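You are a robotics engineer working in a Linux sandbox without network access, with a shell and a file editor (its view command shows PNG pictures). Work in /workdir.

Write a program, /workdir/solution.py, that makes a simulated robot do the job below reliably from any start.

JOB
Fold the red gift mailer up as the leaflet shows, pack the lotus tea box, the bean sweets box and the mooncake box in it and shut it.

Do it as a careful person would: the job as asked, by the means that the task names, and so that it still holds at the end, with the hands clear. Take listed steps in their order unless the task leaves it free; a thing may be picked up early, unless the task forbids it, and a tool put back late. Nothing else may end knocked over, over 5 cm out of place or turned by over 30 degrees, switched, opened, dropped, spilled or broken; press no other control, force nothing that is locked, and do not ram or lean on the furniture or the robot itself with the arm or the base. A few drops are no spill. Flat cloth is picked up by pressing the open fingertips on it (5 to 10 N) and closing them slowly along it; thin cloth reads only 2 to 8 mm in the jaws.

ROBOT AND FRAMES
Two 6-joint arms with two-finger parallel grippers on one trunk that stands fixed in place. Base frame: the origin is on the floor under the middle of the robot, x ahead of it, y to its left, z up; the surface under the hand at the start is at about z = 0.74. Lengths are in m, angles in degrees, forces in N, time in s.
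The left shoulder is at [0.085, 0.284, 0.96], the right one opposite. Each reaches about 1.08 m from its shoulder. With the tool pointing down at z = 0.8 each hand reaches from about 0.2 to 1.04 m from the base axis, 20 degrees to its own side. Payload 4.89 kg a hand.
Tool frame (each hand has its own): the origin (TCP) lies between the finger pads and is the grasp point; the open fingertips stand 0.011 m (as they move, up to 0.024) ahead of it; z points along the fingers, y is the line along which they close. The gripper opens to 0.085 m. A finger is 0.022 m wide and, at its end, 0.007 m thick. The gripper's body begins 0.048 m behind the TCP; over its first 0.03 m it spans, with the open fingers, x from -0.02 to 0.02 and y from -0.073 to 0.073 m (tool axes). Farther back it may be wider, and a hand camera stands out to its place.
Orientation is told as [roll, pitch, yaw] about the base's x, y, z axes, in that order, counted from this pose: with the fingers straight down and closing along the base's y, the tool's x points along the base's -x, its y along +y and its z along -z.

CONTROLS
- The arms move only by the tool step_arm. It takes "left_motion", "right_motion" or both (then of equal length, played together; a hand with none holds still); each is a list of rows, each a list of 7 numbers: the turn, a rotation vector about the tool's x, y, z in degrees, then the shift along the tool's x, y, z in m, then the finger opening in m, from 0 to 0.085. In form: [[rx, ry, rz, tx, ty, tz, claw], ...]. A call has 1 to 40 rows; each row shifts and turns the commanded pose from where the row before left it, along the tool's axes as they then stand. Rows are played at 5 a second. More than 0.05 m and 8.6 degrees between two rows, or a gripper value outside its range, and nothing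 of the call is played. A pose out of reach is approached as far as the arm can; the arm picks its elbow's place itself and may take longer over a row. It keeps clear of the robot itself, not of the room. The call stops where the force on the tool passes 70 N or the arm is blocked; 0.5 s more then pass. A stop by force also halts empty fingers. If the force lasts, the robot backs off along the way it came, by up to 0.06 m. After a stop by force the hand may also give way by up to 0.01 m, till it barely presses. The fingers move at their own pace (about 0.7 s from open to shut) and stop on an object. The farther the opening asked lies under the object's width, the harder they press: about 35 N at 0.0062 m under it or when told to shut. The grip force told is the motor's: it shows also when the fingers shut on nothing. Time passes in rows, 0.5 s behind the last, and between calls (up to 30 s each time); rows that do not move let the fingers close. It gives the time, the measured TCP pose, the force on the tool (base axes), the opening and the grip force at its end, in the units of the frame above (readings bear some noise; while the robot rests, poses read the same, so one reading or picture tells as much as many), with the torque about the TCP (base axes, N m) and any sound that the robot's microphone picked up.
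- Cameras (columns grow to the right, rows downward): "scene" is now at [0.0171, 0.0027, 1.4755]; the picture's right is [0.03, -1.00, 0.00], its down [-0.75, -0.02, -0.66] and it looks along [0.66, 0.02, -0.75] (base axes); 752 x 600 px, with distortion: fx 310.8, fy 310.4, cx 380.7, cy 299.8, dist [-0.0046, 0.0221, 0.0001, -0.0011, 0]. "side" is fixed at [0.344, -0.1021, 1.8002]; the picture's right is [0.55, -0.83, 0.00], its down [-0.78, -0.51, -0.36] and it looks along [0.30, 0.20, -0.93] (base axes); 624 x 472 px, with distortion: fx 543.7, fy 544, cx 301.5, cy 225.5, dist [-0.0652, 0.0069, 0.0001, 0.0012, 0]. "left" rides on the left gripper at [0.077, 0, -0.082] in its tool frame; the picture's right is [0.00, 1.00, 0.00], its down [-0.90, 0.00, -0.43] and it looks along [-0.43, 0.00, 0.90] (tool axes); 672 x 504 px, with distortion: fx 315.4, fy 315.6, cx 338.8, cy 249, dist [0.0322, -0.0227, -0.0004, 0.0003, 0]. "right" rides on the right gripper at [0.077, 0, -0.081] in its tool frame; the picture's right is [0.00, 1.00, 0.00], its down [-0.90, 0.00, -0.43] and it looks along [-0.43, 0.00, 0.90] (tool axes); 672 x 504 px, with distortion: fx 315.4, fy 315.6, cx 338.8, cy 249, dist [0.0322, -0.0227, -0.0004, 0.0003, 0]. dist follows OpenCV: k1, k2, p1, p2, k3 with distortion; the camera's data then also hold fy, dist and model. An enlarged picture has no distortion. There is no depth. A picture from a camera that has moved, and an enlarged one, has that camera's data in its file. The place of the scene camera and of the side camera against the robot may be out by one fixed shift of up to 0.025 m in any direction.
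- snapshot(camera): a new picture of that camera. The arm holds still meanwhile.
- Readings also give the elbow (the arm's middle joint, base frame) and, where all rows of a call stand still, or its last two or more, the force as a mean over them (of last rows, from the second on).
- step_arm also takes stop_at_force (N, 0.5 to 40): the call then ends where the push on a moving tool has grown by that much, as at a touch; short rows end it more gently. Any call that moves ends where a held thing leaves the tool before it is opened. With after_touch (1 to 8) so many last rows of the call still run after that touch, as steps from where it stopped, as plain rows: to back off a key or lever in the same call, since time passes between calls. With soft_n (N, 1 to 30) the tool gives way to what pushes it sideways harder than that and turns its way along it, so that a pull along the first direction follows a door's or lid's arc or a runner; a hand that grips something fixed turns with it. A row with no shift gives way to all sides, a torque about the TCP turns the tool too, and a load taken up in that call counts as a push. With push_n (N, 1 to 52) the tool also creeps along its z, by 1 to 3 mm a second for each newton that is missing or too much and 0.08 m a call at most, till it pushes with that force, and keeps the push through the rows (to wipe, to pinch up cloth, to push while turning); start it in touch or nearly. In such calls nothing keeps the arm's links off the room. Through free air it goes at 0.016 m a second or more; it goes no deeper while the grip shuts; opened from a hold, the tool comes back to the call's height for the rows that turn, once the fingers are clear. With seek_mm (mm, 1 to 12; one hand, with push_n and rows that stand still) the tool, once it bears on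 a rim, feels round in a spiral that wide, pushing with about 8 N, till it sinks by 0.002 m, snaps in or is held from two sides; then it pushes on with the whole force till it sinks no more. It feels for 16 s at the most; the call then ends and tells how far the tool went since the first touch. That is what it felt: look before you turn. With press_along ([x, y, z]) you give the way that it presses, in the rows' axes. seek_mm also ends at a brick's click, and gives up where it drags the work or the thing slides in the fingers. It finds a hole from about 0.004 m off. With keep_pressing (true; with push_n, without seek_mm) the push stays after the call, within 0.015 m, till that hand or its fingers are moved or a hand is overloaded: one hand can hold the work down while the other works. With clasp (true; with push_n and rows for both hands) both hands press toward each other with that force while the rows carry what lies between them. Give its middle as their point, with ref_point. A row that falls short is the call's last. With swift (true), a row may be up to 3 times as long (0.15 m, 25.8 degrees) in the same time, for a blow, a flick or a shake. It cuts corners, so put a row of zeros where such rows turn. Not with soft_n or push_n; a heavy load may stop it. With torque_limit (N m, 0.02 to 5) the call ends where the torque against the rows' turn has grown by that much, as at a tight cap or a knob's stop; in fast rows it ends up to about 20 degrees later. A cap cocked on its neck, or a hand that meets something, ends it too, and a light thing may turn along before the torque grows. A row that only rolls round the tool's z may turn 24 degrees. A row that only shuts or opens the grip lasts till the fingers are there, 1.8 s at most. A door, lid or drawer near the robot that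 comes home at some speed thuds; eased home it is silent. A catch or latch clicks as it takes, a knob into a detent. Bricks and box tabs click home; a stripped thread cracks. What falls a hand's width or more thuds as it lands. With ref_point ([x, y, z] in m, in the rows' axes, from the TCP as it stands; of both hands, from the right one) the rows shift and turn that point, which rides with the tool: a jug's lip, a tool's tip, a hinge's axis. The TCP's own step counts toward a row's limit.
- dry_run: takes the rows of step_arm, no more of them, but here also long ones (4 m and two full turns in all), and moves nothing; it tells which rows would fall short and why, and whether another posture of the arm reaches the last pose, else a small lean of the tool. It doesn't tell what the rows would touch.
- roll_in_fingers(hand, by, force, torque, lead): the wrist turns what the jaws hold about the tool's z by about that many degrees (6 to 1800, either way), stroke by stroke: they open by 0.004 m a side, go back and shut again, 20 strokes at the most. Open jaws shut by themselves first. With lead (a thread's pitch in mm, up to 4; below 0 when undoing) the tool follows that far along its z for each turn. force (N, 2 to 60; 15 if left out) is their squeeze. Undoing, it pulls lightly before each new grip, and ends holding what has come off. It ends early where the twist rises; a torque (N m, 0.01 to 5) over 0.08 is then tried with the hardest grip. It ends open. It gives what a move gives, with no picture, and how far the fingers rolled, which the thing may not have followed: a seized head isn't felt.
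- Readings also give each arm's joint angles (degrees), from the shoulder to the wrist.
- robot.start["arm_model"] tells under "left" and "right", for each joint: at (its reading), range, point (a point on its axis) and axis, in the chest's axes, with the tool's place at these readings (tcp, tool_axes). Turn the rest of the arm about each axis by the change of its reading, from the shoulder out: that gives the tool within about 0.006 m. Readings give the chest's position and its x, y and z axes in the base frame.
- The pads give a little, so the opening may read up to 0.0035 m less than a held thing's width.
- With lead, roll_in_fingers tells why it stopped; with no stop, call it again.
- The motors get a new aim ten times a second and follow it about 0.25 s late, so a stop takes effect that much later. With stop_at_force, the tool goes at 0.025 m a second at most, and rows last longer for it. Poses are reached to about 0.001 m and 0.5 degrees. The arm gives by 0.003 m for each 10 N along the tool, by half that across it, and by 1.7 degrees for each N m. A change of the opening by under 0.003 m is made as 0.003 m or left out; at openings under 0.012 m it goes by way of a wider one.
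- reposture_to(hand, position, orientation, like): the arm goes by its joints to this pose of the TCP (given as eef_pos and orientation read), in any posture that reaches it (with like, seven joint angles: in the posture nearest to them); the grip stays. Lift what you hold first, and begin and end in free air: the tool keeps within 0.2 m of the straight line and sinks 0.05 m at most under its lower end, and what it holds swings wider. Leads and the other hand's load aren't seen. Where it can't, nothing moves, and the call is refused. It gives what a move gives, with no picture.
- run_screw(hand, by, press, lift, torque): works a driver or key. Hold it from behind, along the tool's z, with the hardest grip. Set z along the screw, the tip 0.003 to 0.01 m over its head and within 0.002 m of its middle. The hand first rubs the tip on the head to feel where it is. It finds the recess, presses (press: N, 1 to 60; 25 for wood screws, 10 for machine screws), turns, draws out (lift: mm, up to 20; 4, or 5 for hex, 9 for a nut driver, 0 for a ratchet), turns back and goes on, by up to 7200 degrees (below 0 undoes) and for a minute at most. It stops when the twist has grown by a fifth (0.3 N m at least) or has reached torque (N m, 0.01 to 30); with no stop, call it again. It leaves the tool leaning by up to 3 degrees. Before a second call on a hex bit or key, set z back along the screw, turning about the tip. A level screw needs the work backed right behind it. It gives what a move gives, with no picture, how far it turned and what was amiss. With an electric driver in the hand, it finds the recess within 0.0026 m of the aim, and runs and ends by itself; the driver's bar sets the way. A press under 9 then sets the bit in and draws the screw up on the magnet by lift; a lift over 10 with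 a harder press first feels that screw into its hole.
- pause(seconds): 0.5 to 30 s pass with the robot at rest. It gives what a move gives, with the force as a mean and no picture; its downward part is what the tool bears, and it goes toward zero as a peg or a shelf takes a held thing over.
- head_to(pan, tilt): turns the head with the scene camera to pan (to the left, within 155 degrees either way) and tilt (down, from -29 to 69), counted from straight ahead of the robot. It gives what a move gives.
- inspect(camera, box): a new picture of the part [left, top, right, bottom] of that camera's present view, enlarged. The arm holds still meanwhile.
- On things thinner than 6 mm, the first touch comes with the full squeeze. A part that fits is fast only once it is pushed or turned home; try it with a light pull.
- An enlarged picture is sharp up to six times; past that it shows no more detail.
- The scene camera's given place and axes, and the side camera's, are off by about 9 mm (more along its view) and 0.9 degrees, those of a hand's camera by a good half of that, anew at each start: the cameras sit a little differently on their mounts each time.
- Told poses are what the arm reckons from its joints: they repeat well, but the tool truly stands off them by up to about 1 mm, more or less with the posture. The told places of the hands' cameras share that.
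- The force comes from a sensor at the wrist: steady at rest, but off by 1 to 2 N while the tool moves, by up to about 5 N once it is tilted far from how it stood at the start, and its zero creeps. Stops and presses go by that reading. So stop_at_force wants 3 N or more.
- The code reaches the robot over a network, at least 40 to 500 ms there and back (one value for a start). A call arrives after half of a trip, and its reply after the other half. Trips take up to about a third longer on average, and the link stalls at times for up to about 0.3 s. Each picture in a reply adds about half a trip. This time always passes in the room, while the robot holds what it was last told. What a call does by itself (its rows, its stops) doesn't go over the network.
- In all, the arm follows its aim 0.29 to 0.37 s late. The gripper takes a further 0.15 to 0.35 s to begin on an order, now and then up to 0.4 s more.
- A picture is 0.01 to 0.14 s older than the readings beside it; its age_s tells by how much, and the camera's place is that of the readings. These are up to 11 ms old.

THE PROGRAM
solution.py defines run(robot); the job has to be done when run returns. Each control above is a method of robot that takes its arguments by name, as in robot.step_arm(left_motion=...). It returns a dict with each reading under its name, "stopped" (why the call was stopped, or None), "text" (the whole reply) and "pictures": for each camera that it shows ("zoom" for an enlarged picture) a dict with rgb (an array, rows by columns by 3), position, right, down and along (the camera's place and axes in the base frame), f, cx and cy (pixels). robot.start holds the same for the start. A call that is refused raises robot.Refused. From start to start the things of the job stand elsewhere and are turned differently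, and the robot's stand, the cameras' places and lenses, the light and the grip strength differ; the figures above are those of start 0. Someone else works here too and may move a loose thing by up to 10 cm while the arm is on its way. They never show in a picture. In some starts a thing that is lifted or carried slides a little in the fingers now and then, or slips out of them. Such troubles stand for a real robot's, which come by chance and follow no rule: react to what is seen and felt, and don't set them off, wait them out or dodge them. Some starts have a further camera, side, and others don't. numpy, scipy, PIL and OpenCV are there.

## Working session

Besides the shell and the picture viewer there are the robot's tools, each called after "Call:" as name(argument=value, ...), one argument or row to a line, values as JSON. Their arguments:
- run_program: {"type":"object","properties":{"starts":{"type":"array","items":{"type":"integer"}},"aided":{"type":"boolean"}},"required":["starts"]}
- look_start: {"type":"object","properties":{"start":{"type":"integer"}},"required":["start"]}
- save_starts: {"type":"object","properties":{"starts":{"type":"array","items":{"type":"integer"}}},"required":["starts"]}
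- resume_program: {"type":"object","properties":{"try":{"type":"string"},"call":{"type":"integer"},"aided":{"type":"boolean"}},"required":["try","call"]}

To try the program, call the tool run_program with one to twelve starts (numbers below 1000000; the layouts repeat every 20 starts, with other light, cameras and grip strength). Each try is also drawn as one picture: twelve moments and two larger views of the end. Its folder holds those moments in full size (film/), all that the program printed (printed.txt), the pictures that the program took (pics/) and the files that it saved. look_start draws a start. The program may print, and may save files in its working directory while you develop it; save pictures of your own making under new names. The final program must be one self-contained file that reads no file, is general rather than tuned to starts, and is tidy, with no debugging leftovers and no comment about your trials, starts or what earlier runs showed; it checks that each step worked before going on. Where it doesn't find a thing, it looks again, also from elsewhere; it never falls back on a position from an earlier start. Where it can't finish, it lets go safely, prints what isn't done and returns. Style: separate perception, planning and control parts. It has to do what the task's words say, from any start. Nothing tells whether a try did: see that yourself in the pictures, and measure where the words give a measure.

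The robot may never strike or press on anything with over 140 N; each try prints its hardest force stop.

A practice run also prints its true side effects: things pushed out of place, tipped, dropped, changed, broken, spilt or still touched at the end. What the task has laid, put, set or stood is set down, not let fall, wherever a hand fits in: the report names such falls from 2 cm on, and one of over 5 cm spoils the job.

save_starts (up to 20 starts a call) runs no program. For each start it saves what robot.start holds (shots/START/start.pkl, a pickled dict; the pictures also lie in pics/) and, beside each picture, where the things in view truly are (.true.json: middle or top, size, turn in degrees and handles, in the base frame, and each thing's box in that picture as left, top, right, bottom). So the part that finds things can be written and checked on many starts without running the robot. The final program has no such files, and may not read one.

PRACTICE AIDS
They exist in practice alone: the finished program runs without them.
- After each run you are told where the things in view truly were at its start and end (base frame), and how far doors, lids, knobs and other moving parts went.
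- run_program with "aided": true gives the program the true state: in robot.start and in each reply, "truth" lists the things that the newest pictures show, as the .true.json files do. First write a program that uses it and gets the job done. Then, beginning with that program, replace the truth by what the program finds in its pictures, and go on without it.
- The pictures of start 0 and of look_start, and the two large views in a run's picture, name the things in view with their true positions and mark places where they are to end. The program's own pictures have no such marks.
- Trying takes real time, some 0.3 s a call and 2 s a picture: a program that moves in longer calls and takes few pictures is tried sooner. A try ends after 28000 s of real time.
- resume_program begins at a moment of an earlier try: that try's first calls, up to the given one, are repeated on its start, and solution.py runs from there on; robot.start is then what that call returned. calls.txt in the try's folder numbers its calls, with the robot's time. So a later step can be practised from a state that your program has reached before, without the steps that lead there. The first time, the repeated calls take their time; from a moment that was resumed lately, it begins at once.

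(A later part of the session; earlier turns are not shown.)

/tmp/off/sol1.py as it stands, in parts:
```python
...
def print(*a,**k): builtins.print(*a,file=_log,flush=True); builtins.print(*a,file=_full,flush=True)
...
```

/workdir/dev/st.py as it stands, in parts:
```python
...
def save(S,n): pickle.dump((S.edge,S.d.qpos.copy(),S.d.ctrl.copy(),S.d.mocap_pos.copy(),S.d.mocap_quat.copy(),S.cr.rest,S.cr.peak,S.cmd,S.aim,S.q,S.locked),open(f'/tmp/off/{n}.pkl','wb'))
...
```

View /workdir/runs/042_start127/film.png

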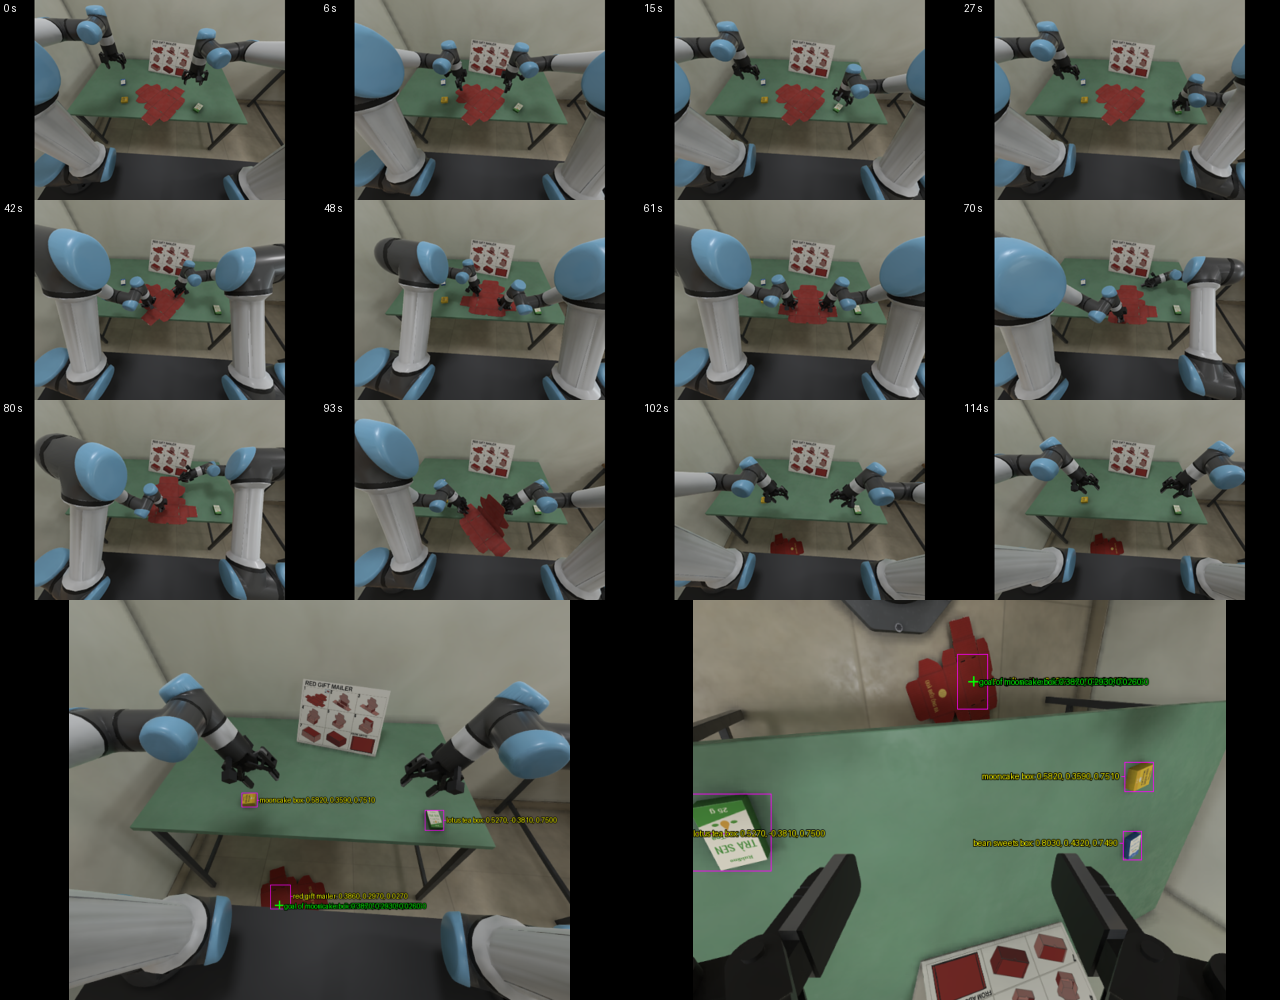

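```bash
cd /workdir; python3 - <<'E'
from PIL import Image
import numpy as np
a=[Image.open(f'runs/042_start127/film/{n}').convert('RGB') for n in ('08_80s.png','09_93s.png')]
print(a[0].size); w,h=a[0].size
Image.fromarray(np.hstack([np.asarray(i.crop((int(w*.25),int(h*.25),int(w*.8),int(h*.82))).resize((800,660),Image.LANCZOS)) for i in a])).save('/tmp/v.png')
E
for r in 029_start67 030_start80 029_start71; do awk '/-- fold up the back wall/{f=1} /-- fold up the front wall/{f=0} f' runs/$r/full.txt | tail -18 | cut -c1-150; echo; done
```

```text
(640, 400)
  look True 0.89 [0.3 0.1] -0.2 
#46 t80 L -30,-106,14.7 F0,0,0 | R 112,259,25.9 F1,-0,-1 @507,0,-90 
#47 t81 L -30,-102,-2.3 F-0,-1,4 | R 111,262,25.7 F1,-0,-1 @504,0,-90 tilt13 fw-4
#48 t83 L -30,-102,-2.4 F0,-1,4 | R 55,262,25.8 F2,0,-1 @504,0,-90 tilt13 
#49 t85 L -30,13,10.5 F-1,1,2 | R 55,260,25.7 F2,-0,-2 @506,0,-90 tilt3 fw0 bw5 lid4
#50 t87 L -29,14,5.6 F-1,-3,13 | R 56,260,26.0 F2,-0,-2 @506,1,-90 bw8 lid6
#51 t88 L -29,14,5.5 F-1,-4,19 | R 56,260,26.0 F2,0,-2 @506,1,-90 
#52 t92 L -29,14,5.5 F-1,-4,19 | R 55,230,111.4 F2,-0,-0 @506,1,-90 bw36 lid2 tf2
#53 t94 L -149,-24,11.3 F-0,-0,1 w34 | R 56,231,110.7 F1,-1,-1 @505,1,-90 
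#54 t96 L -149,-23,7.3 F1,-3,19 w35 | R 56,231,111.0 F1,-0,-1 @505,1,-90 
#55 t99 L -149,-23,7.3 F1,-2,19 w35 | R 55,-103,123.7 F0,1,0 @505,1,-90 lid13
#56 t104 L -149,-23,7.3 F1,-2,19 w35 | R 55,-104,123.6 F0,0,1 @505,1,-90 lbe-3
#57 t108 L -149,-23,7.3 F0,-3,19 w35 @505,1,-90 bw76 lid1 lbe-1
#58 t109 L -149,-24,47.4 F-0,-1,0 w34 @505,1,-90  stopped in row 2 (left hand): the held thing left the tool; the commanded pose is now the measured o
#59 t110 L -149,-24,47.7 F-0,-1,0 w34 @505,1,-90 
#60 t114  @505,1,-90 
  look True 0.88 [ 0.1 -0.3] -0.0 bw77
#62 t114 back wall: True F19 @505,1,-90 bw76 tf2  stopped in row 2 (left hand): the held thing left the tool; the commanded pose is now the measured o

  look True 0.88 [ 0.3 -0.4] 0.2 
#69 t114 L -29,-106,14.2 F-0,-0,1 | R 110,259,26.0 F1,-1,3 @560,0,-90 
#70 t116 L -29,-102,-2.6 F1,-0,4 | R 110,263,25.5 F0,-1,3 @556,0,-90 tilt16 fw-4
#71 t117 L -29,-102,-2.7 F1,-0,4 | R 54,263,25.6 F2,-1,3 @556,0,-90 tilt16 
#72 t120 L -30,13,11.1 F-3,1,2 | R 54,260,25.5 F1,-0,2 @559,0,-90 tilt3 fw0 lid4 bw5
#73 t121 L -30,13,5.5 F-4,-2,15 | R 54,259,25.8 F2,-0,2 @560,0,-90 lid6 bw8
#74 t122 L -30,13,5.4 F-4,-2,17 | R 54,259,25.8 F1,-0,3 @560,0,-90 
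#75 t126 L -30,13,5.4 F-3,-3,17 | R 54,229,110.3 F1,-1,2 @560,0,-90 tf2 lid2 bw36
#76 t128 L -148,-24,11.1 F-1,0,1 w34 | R 55,231,110.0 F0,-1,2 @558,1,-90 
#77 t129 L -148,-24,7.5 F-1,-3,19 w35 | R 55,231,110.3 F0,-1,2 @558,1,-90 
#78 t133 L -148,-24,7.5 F-1,-3,19 w35 | R 56,-103,123.8 F0,1,2 @558,1,-90 lid13
#79 t138 L -148,-23,7.5 F-1,-3,19 w35 | R 56,-103,123.9 F0,-0,2 @558,1,-90 lbe-3
#80 t141 L -148,-23,7.5 F-1,-3,19 w35 @558,1,-90 lbe-1 lid1 bw76
#81 t142 L -148,-24,47.8 F-1,0,0 w34 @558,1,-90  stopped in row 2 (left hand): the held thing left the tool; the commanded pose is now the measured on
#82 t144 L -148,-24,47.8 F-1,0,-0 w34 @558,1,-90 
#83 t148  @558,1,-90 
  look True 0.87 [ 0.6 -0.2] 0.3 bw77
#85 t148 back wall: True F20 @558,1,-90 tf2 bw76  stopped in row 2 (left hand): the held thing left the tool; the commanded pose is now the measured o

#76 t121  @510,-1,-90 
  look True 0.87 [-0.9  0.8] -0.5 
#79 t127 L -32,-106,15.1 F-0,-0,-0 | R 112,257,25.2 F0,1,1 @510,-1,-90 
#80 t128 L -32,-103,-1.9 F1,-0,3 | R 112,259,25.3 F-1,1,1 @507,-1,-90 tilt13 fw-4
#81 t129 L -32,-103,-1.9 F1,0,4 | R 57,260,24.4 F-0,1,1 @507,-1,-90 tilt13 
#82 t132 L -31,13,11.2 F1,0,1 | R 57,258,24.4 F0,1,-0 @509,-1,-90 tilt3 lid3 bw4 fw0
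#83 t133 L -30,13,5.3 F-0,1,10 | R 58,258,24.5 F0,2,-0 @509,0,-90 lid6 bw8
#84 t134 L -30,14,5.1 F-1,-1,17 | R 58,258,24.7 F0,1,-0 @509,0,-90 
#85 t138 L -30,14,5.1 F-0,-1,17 | R 57,227,110.6 F-1,1,1 @509,0,-90 lid2 tf2 bw36
#86 t140 L -150,-23,11.0 F-0,-1,-0 w34 | R 57,229,109.7 F0,1,0 @508,0,-90 
#87 t142 L -150,-23,7.4 F0,-3,18 w35 | R 57,229,110.0 F0,2,1 @508,0,-90 
#88 t145 L -150,-22,7.4 F1,-3,18 w35 | R 53,-104,124.5 F-1,2,1 @507,0,-90 lid13
#89 t150 L -150,-22,7.5 F1,-3,18 w35 | R 53,-104,124.5 F-1,1,1 @507,0,-90 lbe-3
#90 t153 L -150,-22,7.5 F-0,-3,18 w35 @507,0,-90 lid1 bw76 lbe-1
#91 t154 L -151,-22,47.6 F0,-0,-0 w34 @507,0,-90 
#92 t158  @507,0,-90 
  look True 0.85 [-0.1  0.6] -0.4 bw76
#94 t158 back wall: True F18 @507,0,-90 tf2 bw76 
```

View /tmp/v.png

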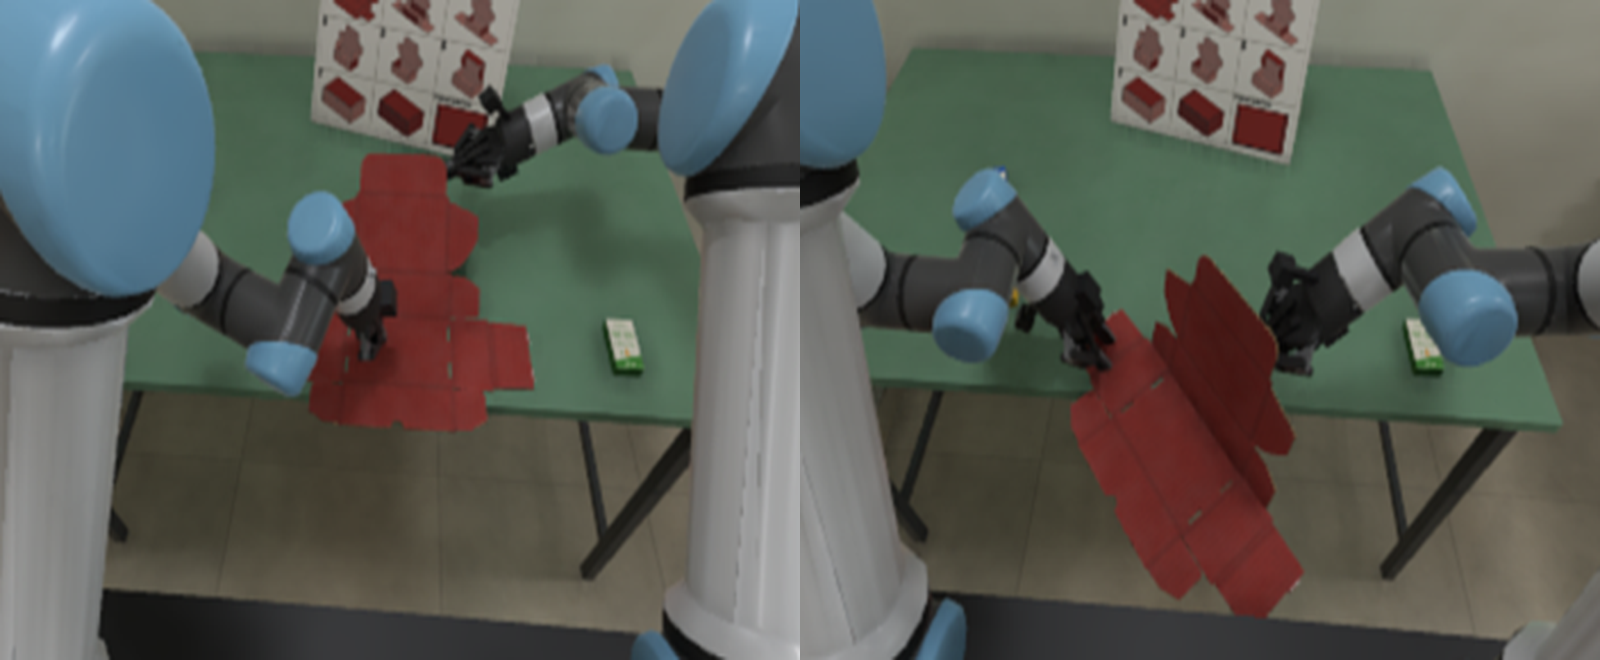

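```bash
cd /workdir; cmp solution.py /tmp/sol_038.py && echo same; wc -l solution.py src/*; ls; cat dev/probe.py; cat dev/x11.py
```

```text
same
  1664 solution.py
   154 src/a_head.py
    98 src/b_model.py
   453 src/c_vision.py
   239 src/d_plan.py
   128 src/e_control.py
   592 src/f_job.py
  3328 total
dev
pics
runs
shots
solution.py
src
start0
def run(robot):
    f=open('o.txt','w'); r=robot.start
    print(r['text'],file=f)
    for cam in ('scene','left','right'):
        r=robot.snapshot(camera=cam)
        for t in r.get('truth') or []:
            if t['name'] in('red gift mailer','red gift mailer lid','lotus tea box'): print(cam,{k:t[k] for k in t if k in('name','centre','yaw','tilt','now')},file=f)
    f.close()
def tune(J):
    arms,s=J.arms,J.robot
    def rest():
        s.snapshot(camera='scene'); F=s.frame()
        aim=shifted(BACKSTOP,y=blend(0.22,(0.14,20),(0.29,0))); L=arms.pose(LEFT); f=Frame(F.origin,F.yaw)
        print('left off',(L-f(aim)).round(1),'right off',(arms.pose(RIGHT)-arms.unwound(RIGHT,f(on_tuck(14.4,74)))).round(1))
        J.sight.state.update(x=F.origin[0],y=F.origin[1],yaw=F.yaw); arms.aim[LEFT][6]=0; arms.aim[RIGHT][6]=46
        go=arms.go
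        def g(*a,**k): go(*a,**k); s.snapshot(camera='scene'); print(s.line(),s.boxes())
        for first, last in ((0.22, 0.44), (0.44, 0.66), (0.66, 0.84), (0.84, 1)):
            shares = steps(first, last, 0.022)
            angles = [(blend(u, (0, -1), (1, 69)), blend(u, (0, 45), (0.2, 70), (0.35, 100), (0.65, 112))) for u in shares]
            g({RIGHT: f([on_tuck(lid, tuck) for lid, tuck in angles]), LEFT: f([shifted(BACKSTOP, y=blend(u, (0.14, 20), (0.29, 0))) for u in shares])}, step=8)
        for lid, gap in ((72, 52), (75, 58), (78, 64)): g({RIGHT: f(on_lid(lid, gap))})
        for first, last in ((78, 84), (84, 90), (90, 95)): g({RIGHT: f([on_lid(a, 64) for a in steps(first, last, 2)])}, step=8)
        arms.wait(6); s.snapshot(camera='scene'); print(s.line(),s.boxes())
        g({RIGHT: f([on_lid(a, 64) for a in steps(95, 78, 4)] + [shifted(on_lid(78, 64), x=20, z=60)]), LEFT: f([shifted(BACKSTOP, y=14, z=5)])}, step=10)
        g({LEFT: f([shifted(BACKSTOP, x=-60, y=24, z=70), shifted(BACKSTOP, x=-170, z=110)])})
        return True
    J.to_do=[('shut the lid',rest)]
```

```bash
cd /workdir; cat src/f_job.py
```

```text
# ----------------------------------------------------------------------- job

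class Job:
    """The steps of the job.  Each begins and ends with the hands standing by, and tells whether it worked."""

    def __init__(self, robot):
        self.robot, self.arms, self.sight = robot, Arms(robot), Sight(robot)
        self.overview = []       # pictures of the whole table
        self.failures = 0        # of the step in hand
        self.load = None         # the hand that holds a box, and the pose in which it took it
        self.to_do = [
            ("find the mailer", self.survey),
            ("move the boxes out of the way", self.clear_space),
            ("fold up the back wall", self.raise_back_wall),
            ("fold up the front wall", self.raise_front_wall),
            ("fold in the right ears", partial(self.fold_ears, RIGHT)),
            ("fold in the left ears", partial(self.fold_ears, LEFT)),
            ("roll the right wall over its ears", partial(self.roll_side, RIGHT)),
            ("roll the left wall over its ears", partial(self.roll_side, LEFT)),
            (f"pack the {LOTUS}", partial(self.pack_at_side, LOTUS, RIGHT)),
            (f"pack the {BEAN}", partial(self.pack_at_side, BEAN, LEFT)),
            (f"pack the {MOONCAKE}", partial(self.pack_between, MOONCAKE)),
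            ("fold in the left wing", partial(self.fold_wing, LEFT)),
            ("fold in the right wing", partial(self.fold_wing, RIGHT)),
            ("fold in the tuck flap", self.crease_tuck),
            ("shut the lid", self.shut_lid)]

    def work(self):
        while self.to_do:
            self.arms.clicks = 0
            for self.failures in range(4):
                try:
                    if self.to_do[0][1]():
                        break
                except Trouble as trouble:
                    print(f"Could not {self.to_do[0][0]}: {trouble}")
                    self.let_go()
                    if self.overview:
                        self.look()
            else:
                return
            self.to_do.pop(0)

    def let_go(self):
        """Put back what is held, and draw both hands back and up."""
        arms = self.arms
        if self.load:
            hand, pose = self.load
            high = shifted(pose, z=100)
            arms.move({hand: [shifted(arms.aim[hand], z=max(high[2] - arms.aim[hand][2], 0)), high]})
            self.set_down(hand, pose)
        for hand in HAND_NAME:
            loose = opened(arms.aim[hand], min(arms.aim[hand][6] + 12, 85))
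            back = shifted(loose, *tool_axes(loose)[:, 2] * -45)
            rise = self.sight.state["z"] + 170 - back[2]
            if rise > -45:
                arms.move({hand: [loose] * 3 + [back, shifted(back, z=max(rise, 0))]}, step=25)

    # -- looking

    def both_to(self, frame, pose):
        self.arms.go({hand: frame.seen_from(hand)(pose) for hand in HAND_NAME})

    def stand_by(self, higher=0):
        frame = Frame(self.sight.mailer().origin, self.sight.table.yaw)
        self.both_to(frame, shifted(STAND_BY, x=higher / 2, z=higher))
        self.arms.trim()

    def look(self, expected=None):
        for higher in (0, 90):
            self.stand_by(higher)
            if self.sight.look(expected or {}):
                return
        raise Trouble("the mailer cannot be made out")

    def survey(self):
        sight = self.sight
        for pan, tilt in ((0, 58), (20, 45), (-20, 45)):
            if sight.glance():
                break
            self.robot.head_to(pan=pan, tilt=tilt)
        else:
            raise Trouble("the table's edge is not in sight")
        x, y, _ = sight.table.local(sight.mailer().point((0, 40, 0)))
        frame, pictures = Frame(sight.table.point((x, 0, 0)), sight.table.yaw), []
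        for pose in (pose_at((170, max(y - 30, 160), 200), -90, (25, 0), 85),
                     pose_at((150, np.clip(y, 110, 150), 170), 0, (8, 0), 85)):
            self.both_to(frame, pose)
            pictures += sight.hand_pictures()
        self.arms.trim()
        if not sight.calibrate(pictures):
            return False
        self.overview = pictures + self.look_round(380, 110)
        return True

    def look_round(self, x, y):
        self.both_to(self.sight.table, pose_at((x, y, 260), -90, gap=85))
        return self.sight.hand_pictures()

    def look_inside(self, hand, *names):
        """The named boxes as they lie in the mailer; None for one that does not."""
        self.arms.go({hand: self.sight.mailer()(OVER_FLOOR)})
        picture = self.sight.picture(HAND_NAME[hand])
        return [self.sight.packed_box(name, picture) for name in names]

    def search_box(self, name):
        for x, y in ((380, 110), (210, 110), (450, 250), (230, 260)):
            box = self.sight.find_box(name, self.look_round(x, y))
            if box:
                return box
        self.stand_by()
        box, = self.look_inside(RIGHT, name)
        if not box:
            raise Trouble(f"the {name} is not in sight")
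        return box

    # -- boxes

    def hand_for(self, box):
        return RIGHT if self.sight.table.local(box.origin)[0] > 0 else LEFT

    def pick(self, name, height=5):
        """Take hold of a box once two looks agree on it.  Returns the hand, or None if the box lies packed."""
        arms, sight = self.arms, self.sight
        before = missed = None
        for _ in range(14):
            box = sight.boxes.get(name) or self.search_box(name)
            if sight.inside(box):
                return None
            hand = self.hand_for(box)
            if sight.beside(box):
                self.slide(name, hand, way_from_mailer(box, sight.mailer()))
            elif not box.agrees_with(before):
                self.travel(hand, with_gap(shifted(grasp(hand, box, height), z=70), 85))
                before = box
                if not sight.find_box(name, [sight.picture(HAND_NAME[hand])]):
                    arms.go({hand: shifted(arms.aim[hand], z=110)})
                continue
            elif not box.lies_flat():
                self.lay_flat(hand, box)
            elif box.agrees_with(missed) and sight.others(name):
                self.slide(name, hand, way_from_others(box, sight.others(name)))
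            elif self.take(hand, box, height, spare=30):
                return hand
            before, missed = None, box
        raise Trouble(f"the {name} cannot be grasped")

    def take(self, hand, box, height, spare):
        """Come down on a box with the jaws `spare` wider than it, and shut them on it."""
        arms, pose = self.arms, grasp(hand, box, height)
        ready = opened(pose, min(box.size[0] + spare, 85))
        arms.go({hand: [shifted(ready, z=45), shifted(ready, z=28)]})
        if not arms.move({hand: ready}, step=5, stop_at_force=7):
            arms.grip(hand, box.size[0] + 6)
            arms.grip(hand, pose[6])
            if arms.holds(hand, box.size[0]):
                self.load = hand, pose
                return True
        arms.grip(hand, ready[6])
        arms.go({hand: shifted(arms.aim[hand], z=70)})
        return False

    def travel(self, hand, pose):
        """Go to a pose over the table, coming down on it from above if the way is long."""
        now = self.arms.aim[hand]
        if np.linalg.norm((pose - now)[:2]) < 70:
            return self.arms.go({hand: pose})
        level = self.sight.state["z"] + 120
        self.arms.go({hand: [shifted(p, z=max(level - p[2], 0)) for p in (now, pose)] + [pose]})

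    def lay_flat(self, hand, box):
        """Tip over a box that stands on an edge, toward the robot."""
        way = box.axes[:, 0] * -np.sign(box.axes[0, 0])
        touch = with_gap(grasp(hand, box, box.size[2] - 6), 0)
        start, end = (shifted(touch, *way * by) for by in (-box.size[0] / 2 - 20, 0.5 * box.size[2]))
        self.arms.go({hand: [shifted(start, z=45), start]})
        self.arms.go({hand: [end, shifted(end, z=60)]}, step=10)

    def slide(self, name, hand, way):
        """Draw a box that the open hand cannot get round over the table, with a fingertip on its top."""
        arms, f = self.arms, self.sight.mailer().seen_from(hand)
        touch = on_box(self.sight.boxes[name], f)
        self.sight.boxes[name] = None
        self.travel(hand, f(shifted(touch, x=80, z=110)))
        arms.go({hand: f(shifted(touch, z=45))}, step=25)
        self.lower(hand, f(shifted(touch, z=-12)))
        arms.press({hand: arms.aim[hand]}, 5)
        arms.go({hand: [shifted(arms.aim[hand], *way[:2], z) for z in (0, 15, 90)]}, step=15)

    def carry(self, name, hand, path):
        """Carry the held box along the path; False if it gets lost on the way."""
        why = self.arms.move({hand: path}, step=30, carrying=True)
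        if self.lost(name, hand):
            return False
        if why:
            raise Trouble(f"a move was cut short: {why}")
        return True

    def lost(self, name, hand):
        """Whether the box has left the fingers; if so, the hand draws up."""
        if self.arms.holds(hand, BOX_SIZE[name][0]):
            return False
        print(f"The {name} slipped out of the fingers.")
        self.load = self.sight.boxes[name] = None
        self.arms.go({hand: shifted(self.arms.aim[hand], z=70)})
        return True

    def lower(self, hand, pose):
        """Feel down to the pose; returns how far above it the hand was stopped."""
        self.arms.move({hand: shifted(pose, z=8)}, step=5, carrying=True, stop_at_force=5)
        if self.arms.aim[hand][2] < pose[2] + 9:
            self.arms.move({hand: pose}, step=2, carrying=True, stop_at_force=5)
        return self.arms.aim[hand][2] - pose[2]

    def release(self, hand):
        self.arms.grip(hand, self.arms.aim[hand][6] + 10)
        self.load = None
        self.arms.go({hand: [shifted(self.arms.aim[hand], z=rise) for rise in (20, 75)]})

    def set_down(self, hand, pose):
        self.lower(hand, shifted(pose, z=-0.5))
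        self.release(hand)

    def clear_space(self):
        sight = self.sight
        for name in BOX_SIZE:
            if name not in sight.boxes:
                sight.find_box(name, self.overview)
        for name in BOX_SIZE:
            for _ in range(4):
                box = sight.boxes[name] or self.search_box(name)
                if not in_the_way(box.origin, sight.state, sight.table):
                    break
                self.park(name)
            else:
                return False
        self.look_round(300, 110)
        self.look()
        return True

    def park(self, name):
        sight = self.sight
        hand = self.pick(name)
        spots = parking_spots(sight.boxes[name], sight.others(name), sight.state, sight.table)
        spot = next((spot for spot in spots if any(bare(picture, spot, 60) for picture in self.overview)), None)
        if spot is None:
            raise Trouble(f"there is no free place for the {name}")
        pose = self.load[1]
        place = regrasped(pose, spot + (0, 0, 5), 180)
        if self.carry(name, hand, [shifted(pose, z=40), shifted(place, z=40), shifted(place, z=15)]):
            self.set_down(hand, place)
            self.arms.go({hand: opened(self.arms.aim[hand], 85)})
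            sight.find_box(name, [sight.picture(HAND_NAME[hand])])

    def put_in(self, name, x, height, above_floor=0):
        """Bring a box into the mailer at x, gripped `height` above its underside."""
        arms, sight = self.arms, self.sight
        for _ in range(5):
            hand = self.pick(name, height)
            if hand is None:
                return
            pose, f = self.load[1], sight.mailer()
            place = regrasped(pose, f.point((x, 2, CARD + height + above_floor)), f.yaw - 90)
            arms.go({-hand: f.seen_from(-hand)(STAND_BY)})
            way = [regrasped(pose, f.point(spot), f.yaw - 90) for spot in way_over_wall(hand, x, height)]
            seated = self.carry(name, hand, [shifted(pose, z=45), *way]) and self.seat(name, hand, place)
            if not seated:
                self.stand_by()
            box, = self.look_inside(hand, name)
            if box and not seated and has_room(box, f) and self.take(hand, box, height, spare=10):
                self.load = hand, pose
                place = regrasped(arms.aim[hand], place[:3], place[3])
                if self.carry(name, hand, [shifted(arms.aim[hand], z=12), shifted(place, z=12)]):
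                    self.seat(name, hand, place)
            self.look()
            if box:
                return

    def seat(self, name, hand, place):
        """Lower the held box to its place, feeling for a way past what it meets, and let go of it."""
        arms = self.arms
        for aside in (0, 3, -3):
            if aside:
                arms.go({hand: shifted(arms.aim[hand], z=8)}, step=8)
            short = self.lower(hand, shifted(place, *self.sight.mailer().axes[:, 0] * aside))
            if self.lost(name, hand):
                return False
            if short < 6:
                break
        self.release(hand)
        return True

    def pack_at_side(self, name, side):
        """Set a box down near the middle, where the hand has room, and push it to its side."""
        arms, width = self.arms, BOX_SIZE[name][0]
        self.put_in(name, side * (44.5 - width / 2), 5)
        fist = FIST
        for _ in range(3):
            box, = self.look_inside(side, name)
            if not box:
                break
            f = self.sight.mailer().seen_from(side)
            x, y, _ = f.local(box.origin)
            reach = f.local(box.corners())[:, 0].max()
            if reach > OUTER_FACE - 2.5:
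                break
            start = pose_at((x - width / 2 - FIST - 3.5, y, CARD + 5), -90)
            end = pose_at((OUTER_FACE - width - fist, y, CARD + 5), -90)
            arms.go({side: f([shifted(start, z=70), shifted(start, z=28)])})
            if self.lower(side, f(start)) < 5:
                arms.go({side: f(end)}, step=6)
                fist -= 2
            arms.go({side: [shifted(arms.aim[side], *f.axes @ (-3, 0, rise)) for rise in (0, 60)]})
        self.look()
        return box is not None

    def pack_between(self, name):
        """Lower the last box into the slot between the others, as far as the fingers go."""
        viewer = RIGHT if self.failures % 2 else LEFT
        self.stand_by()
        right, left = self.look_inside(viewer, LOTUS, BEAN)
        f = self.sight.mailer()
        if not (right and left):
            return False
        slot = f.local(right.corners())[:, 0].min(), f.local(left.corners())[:, 0].max()
        self.stand_by()
        self.put_in(name, np.clip(np.mean(slot), -20, 20), 11, above_floor=10.5)
        packed = all(self.look_inside(viewer, *BOX_SIZE))
        self.look()
        return packed

    # -- folding

    def drag_to(self, goal, within):
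        """Drag the card with two fingertips till it lies at the goal, `within` so much along its y."""
        arms, sight = self.arms, self.sight
        for _ in range(12):
            x, y, _ = goal.local(sight.mailer().origin)
            if abs(x) < 15 and abs(y) < within and abs(wrap(sight.mailer().yaw - goal.yaw)) < 2.5:
                return
            place = next_place(sight.mailer(), sight.table, goal)
            paths = drag_stroke(sight.mailer(), sight.table, place)
            arms.go({hand: [shifted(path[0], z=z) for z in (100, 25, 3)] for hand, path in paths.items()})
            arms.press({hand: path[0] for hand, path in paths.items()}, 11)
            arms.go({hand: [shifted(pose, z=arms.aim[hand][2] - path[0][2]) for pose in path[1:]]
                     for hand, path in paths.items()}, step=15)
            arms.go({hand: [shifted(arms.aim[hand], z=z) for z in (15, 100)] for hand in paths})
            sight.expect_at(place)
            self.look()
        raise Trouble("the card does not follow the fingers")

    def raise_back_wall(self):
        self.drag_to(edge_place(self.sight.table), 3)
        arms, f = self.arms, self.sight.mailer()
        hold, aside = pressing(-30, 12, 180, (-15, -15)), pressing(-150, -26, 180, (-28, 0), 34)
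        arms.go({LEFT: f([levering(120), levering(12)]),
                 RIGHT: f([shifted(under_lid(10, 110), z=120), under_lid(10, 110)])})
        arms.go({LEFT: f(levering(-6))}, step=6)
        arms.go({RIGHT: f(under_lid(10))}, step=20)
        arms.go({LEFT: f([levering(z) for z in (-2, 2, 25)] + [shifted(hold, z=z) for z in (30, 12, 3)])})
        arms.press({LEFT: f(hold)}, 18)
        arms.go({RIGHT: f([under_lid(a) for a in (*steps(10, 80, 9), *steps(80, 36, 11))])})
        arms.go({LEFT: f([shifted(hold, z=20), shifted(aside, z=20), shifted(aside, z=3)])})
        arms.press({LEFT: f(aside)}, 18)
        arms.go({RIGHT: f([under_lid(a) for a in steps(36, 146, 9)])})
        arms.wait(4)
        arms.go({RIGHT: f([under_lid(a) for a in steps(146, 70, 10)] + [under_lid(70, 190)])})
        arms.go({LEFT: f(shifted(aside, z=40))})
        self.look({"back wall": 72})
        return self.sight.angle("back wall") > 60

    def raise_front_wall(self):
        self.drag_to(edge_place(self.sight.table), 4)
        arms, f = self.arms, self.sight.mailer()
        hold, start, end = pressing(28, 12, -90, (35, 0)), under_front_wall(-22, 56), under_front_wall(70)
        arms.go({LEFT: f([shifted(start, y=-42, z=120), shifted(start, y=-42, z=40), shifted(start, y=-14), start]),
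                 RIGHT: f([shifted(hold, x=60, y=-20, z=150), shifted(hold, z=30), shifted(hold, z=3)])})
        arms.press({RIGHT: f(hold)}, 18)
        for first, last in ((-22, 20), (20, 60), (60, 140)):
            arms.go({LEFT: f([under_front_wall(a, blend(a, (-22, 56), (60, 50))) for a in steps(first, last, 8)])})
        arms.wait(4)
        arms.go({LEFT: f([under_front_wall(a) for a in steps(140, 70, 10)] + [shifted(end, z=60)])})
        arms.go({LEFT: f(shifted(end, x=-60, z=90)), RIGHT: f([shifted(hold, z=30), shifted(hold, x=40, z=100)])})
        self.look({"front wall": 76})
        return self.sight.angle("front wall") > 60

    def fold_ears(self, side):
        arms, sight = self.arms, self.sight
        self.drag_to(work_place(sight.table), 15)
        f, hold = sight.mailer().seen_from(side), pressing(-25, 0, 180, (-28, -3))
        ears = {end: f"{HAND_NAME[side]} {wall} ear" for end, wall in ((-1, "front"), (1, "back"))}
        arms.go({-side: f([shifted(hold, x=-40, y=-20, z=110), shifted(hold, z=30), shifted(hold, z=3)]),
                 side: f(pose_at((190, -100, 130), -90, (45, 0)))})
        arms.press({-side: f(hold)}, 18)
        for end, ear in ears.items():
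            if sight.angle(ear) > 68:
                continue
            push = partial(behind_ear, end, sight.angle(PANELS[ear].parent))
            arms.go({side: f([shifted(push(-28), x=60, z=70), push(-28)])})
            arms.go({side: f([push(a) for a in steps(-28, 146, 12)])})
            arms.wait(3)
            arms.go({side: f([push(a) for a in steps(146, 62, 17)]
                             + [shifted(push(62), x=25, y=end * 8, z=25), shifted(push(62), x=80, z=80)])})
        arms.go({-side: f([shifted(hold, z=30), shifted(hold, x=-40, y=-20, z=110)])})
        self.look(dict.fromkeys(ears.values(), 83))
        return all(sight.angle(ear) > 68 for ear in ears.values())

    def stand_walls_upright(self, hand):
        """Press down the ears on the hand's side, which rights the front and the back wall."""
        arms, f = self.arms, self.sight.mailer().seen_from(hand)
        arms.go({hand: f([shifted(on_ears(0), x=20, z=70), shifted(on_ears(0), z=8)])})
        free = arms.force(hand)[2]
        for share in (0, 0.28, 0.55, 0.8, 1):
            arms.go({hand: f(shifted(on_ears(share), z=-EAR_STROKE))}, step=4)
        if arms.force(hand)[2] - free < 1.5:
            raise Trouble("the fingers miss the ears")

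    def hold_far_side(self, side):
        """Pinch the other side's ears or wall, and return the path on which the hand lets go."""
        f, pinch = self.sight.mailer().seen_from(side), pinching_far_side()
        ready = with_gap(pinch, 30)
        way_in = [shifted(ready, y=-40, z=110), shifted(ready, y=-24, z=60), ready]
        self.arms.go({-side: f(way_in)})
        self.arms.go({-side: f(pinch)})
        return f(way_in[::-1])

    def pull_ears_down(self, hand, by):
        """Draw the pinched ears down, which rights the front and the back wall by about a degree a millimetre."""
        goal = self.arms.pose(hand)[2] - by
        for _ in range(5):
            missing = self.arms.pose(hand)[2] - goal
            if missing < 0.5 or self.arms.force(hand)[2] > 35:
                break
            self.arms.go({hand: shifted(self.arms.aim[hand], z=-missing)}, step=2)
        self.arms.adopt_measured(hand)
        self.arms.go({hand: self.arms.aim[hand]})

    def roll_side(self, side):
        arms, sight, f = self.arms, self.sight, self.sight.mailer().seen_from(side)
        outer, top, inner, *ears = (f"{HAND_NAME[side]} {part}" for part in
                                    ("outer wall", "wall top", "inner wall", "front ear", "back ear"))
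        first_side = f"{HAND_NAME[-side]} outer wall" not in sight.fixed
        if sight.angle(inner):
            away = self.hold_far_side(side)
            if first_side:
                self.pull_ears_down(-side, 9 if sight.angle(outer) < 75 else 3)
            self.raise_side_again(side)
        else:
            if first_side:
                self.stand_walls_upright(side)
            away = self.hold_far_side(side)
            self.raise_side(side)
        sight.state.update({top: 88, inner: 92})
        self.latch_side(side, ease_hold=not first_side)
        arms.go({side: f(shifted(ON_SIDE, x=30, y=-30, z=70)), -side: away})
        if arms.clicks:
            sight.lock({outer: 90, top: 88, inner: 92, **dict.fromkeys(ears, 90)})
            self.look({"front wall": 87, "back wall": 86})
        else:
            self.look({outer: 50, top: 45, inner: 70})
        return arms.clicks > 0

    def raise_side(self, side):
        """Tilt the mailer to get a finger under the side wall, lift the wall and roll it over the ears."""
        arms, f, start = self.arms, self.sight.mailer().seen_from(side), under_side(8)
        arms.go({side: [shifted(arms.aim[side], z=25), *f([shifted(start, x=34, z=z) for z in (90, 25)])]})
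        arms.go({side: f(shifted(start, x=32)), -side: f([pinching_far_side(3), pinching_far_side(6)])}, step=8)
        arms.go({side: f(start)}, step=15)
        arms.go({side: f([under_side(a) for a in (14, 20, 26, 32)]),
                 -side: f([pinching_far_side(tilt) for tilt in (4, 2, 0, 0)])})
        for first, last in ((32, 60), (60, 90)):
            arms.go({side: f([under_side(a) for a in steps(first, last, 6)])})
        for first, last in ((105, 120), (120, 150), (150, 180), (180, 200), (200, 220)):
            arms.go({side: f([over_side(a) for a in steps(first, last, 10)])})
            if abs(arms.force(side)[2]) > 25:
                raise Trouble("the inner wall is caught")

    def raise_side_again(self, side):
        """Stand up a rolled wall that has not latched, and get the jaws round it."""
        arms, f, start = self.arms, self.sight.mailer().seen_from(side), outside_wall(35, 50, 85)
        arms.go({side: f([shifted(start, x=60, z=80), shifted(start, x=45, z=10), start])})
        arms.go({side: f([outside_wall(a, 50, 85) for a in steps(35, 90, 8)])})
        for lean, gap in ((35, 70), (20, 58), (8, 54)):
            arms.go({side: f(outside_wall(90, lean, gap))}, step=10)

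    def latch_side(self, side, ease_hold):
        """Close the jaws on the double wall and press it down till its two tabs click into the floor."""
        arms, f = self.arms, self.sight.mailer().seen_from(side)
        for lean, closed in ((15, 12.5), (20, 12.5), (24, 13.5), (20, 14.5)):
            for share, gap in ((0.5, 52), (1, 29 + lean), (1, 20 + lean), (0.65, 25), (0.25, 17), (0, 8)):
                arms.go({side: f(astride_side(share * lean, gap))}, step=8)
            if arms.pose(side)[6] < closed:
                break
        if ease_hold:
            arms.grip(-side, 13)     # lets the front wall settle out of the way
        self.work_tabs_in(side)
        arms.grip(side, 30)
        arms.go({side: f([ROUND_SIDE, shifted(ROUND_SIDE, z=65)])}, step=25)
        for force in (15, 24, 33):
            arms.go({side: f([shifted(ON_SIDE, z=z) for z in (29, 4)])})
            arms.press({side: f(ON_SIDE)}, force)
            arms.go({side: f(shifted(ON_SIDE, z=29))})
            if arms.clicks >= 2:
                break

    def work_tabs_in(self, side):
        """Squeeze the double wall lower and lower down, which brings its tabs over their slots."""
        arms, f = self.arms, self.sight.mailer().seen_from(side)
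        loose = max(arms.pose(side)[6] + 2.5, 14)
        for gap, depth in ((loose, 32), (loose, 46), (5, 46), (13, 47), (13, 54), (5, 54), (14, 55)):
            arms.move({side: f([astride_side(0, gap, depth)] * 2)}, step=8)

    def hold_front_wall(self, hand):
        """Pinch the front wall, and return the path on which the hand lets go of it."""
        f = self.sight.mailer().seen_from(-hand)
        pinch = pose_at((28, -HALF_DEPTH, 40), 180, (-30, 0))
        ready = with_gap(pinch, 22)
        way_in = [shifted(ready, x=-110, y=-15, z=105), shifted(ready, x=-26, z=45), ready]
        self.arms.go({hand: f(way_in)})
        self.arms.go({hand: f([pinch] * 4 + [shifted(pinch, z=-3)])})
        return f([ready] + way_in[::-1])

    def fold_wing(self, side):
        arms, f, wing = self.arms, self.sight.mailer().seen_from(side), f"{HAND_NAME[side]} lid wing"
        peak = WING_PEAKS[self.sight.angle(wing) > 60]
        away, start = self.hold_front_wall(-side), behind_wing(-25)
        arms.go({side: f([pose_at((200, -20, 150), 0, (45, 0)), shifted(start, x=70, z=30),
                          shifted(start, x=35, z=15), start])})
        for first, last in ((-25, 30), (30, 90), (90, 125), (125, peak)):
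            arms.go({side: f([behind_wing(a) for a in steps(first, last, 8)])})
        arms.wait(4)
        arms.go({side: f([behind_wing(a) for a in steps(peak, 75, 10)]
                         + [shifted(behind_wing(75), x=50, z=30), pose_at((180, -40, 170), 0, (40, 0), 44)])})
        arms.go({-side: away})
        self.look({wing: 90, "lid": self.sight.angle("lid")})
        return self.sight.angle(wing) > 86

    def crease_tuck(self):
        arms, f = self.arms, self.sight.mailer()
        away = self.hold_front_wall(LEFT)
        arms.go({RIGHT: f([pose_at((150, -20, 270), 0, (25, 0), 40), holding_tuck(0, 40, 60), holding_tuck(0, 40)])})
        arms.go({RIGHT: f(holding_tuck(0))})
        arms.go({RIGHT: f([holding_tuck(a) for a in steps(0, 84, 6)])})
        arms.wait(2)
        arms.go({RIGHT: f([holding_tuck(a) for a in steps(84, 46, 7)] + [holding_tuck(46, 30)] * 3
                          + [holding_tuck(46, 30, 50), pose_at((170, -60, 240), -45, (25, 0), 60)])})
        arms.go({LEFT: away})
        self.look({"tuck flap": 45, "lid": self.sight.angle("lid")})
        return self.sight.angle("tuck flap") > 30

    def shut_lid(self):
        arms, sight, f = self.arms, self.sight, self.sight.mailer()
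        start, rest = sight.angle("back wall") + sight.angle("lid") - 90, sight.angle("tuck flap")
        start, touch = min(start, 60), on_tuck(min(start, 60), rest)
        arms.go({RIGHT: f([pose_at((150, -30, max(touch[2] + 60, 200)), -30, (12, 0), 46), shifted(touch, y=10, z=60),
                           shifted(touch, z=6)]),
                 LEFT: f([pose_at((-200, -20, 140), 150, (-42, 0)), shifted(BACKSTOP, x=-190, y=25, z=70),
                          shifted(BACKSTOP, y=20)])})
        for first, last in ((0, 0.22), (0.22, 0.44), (0.44, 0.66), (0.66, 0.84), (0.84, 1)):
            shares = steps(first, last, 0.022)
            angles = [(blend(u, (0, start), (1, 69)), blend(u, (0, rest), (0.2, 70), (0.35, 100), (0.65, 112)))
                      for u in shares]
            arms.go({RIGHT: f([on_tuck(lid, tuck) for lid, tuck in angles]),
                     LEFT: f([shifted(BACKSTOP, y=blend(u, (0.14, 20), (0.29, 0))) for u in shares])}, step=8)
            if np.linalg.norm(arms.force(RIGHT)) > 16:
                raise Trouble("the lid is caught")
        for lid, gap in ((72, 52), (75, 58), (78, 64)):
            arms.go({RIGHT: f(on_lid(lid, gap))})
        for first, last in ((78, 84), (84, 90), (90, 95)):
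            arms.go({RIGHT: f([on_lid(a, 64) for a in steps(first, last, 2)])}, step=8)
        arms.wait(6)
        arms.go({RIGHT: f([on_lid(a, 64) for a in steps(95, 78, 4)] + [shifted(on_lid(78, 64), x=20, z=60)]),
                 LEFT: f([shifted(BACKSTOP, y=14, z=5)])}, step=10)
        arms.go({LEFT: f([shifted(BACKSTOP, x=-60, y=24, z=70), shifted(BACKSTOP, x=-170, z=110)])})
        arms.wait(5)
        self.look({"lid": 90, "tuck flap": 90})
        return sight.angle("lid") > 84


def run(robot):
    job = Job(robot)
    try:
        job.work()
    except (Trouble, robot.Refused) as trouble:
        print(f"Stopped: {trouble}")
        job.let_go()
    if job.to_do:
        print("Not done: " + ", ".join(what for what, _ in job.to_do))
    else:
        print("The mailer is folded, packed and shut.")
```

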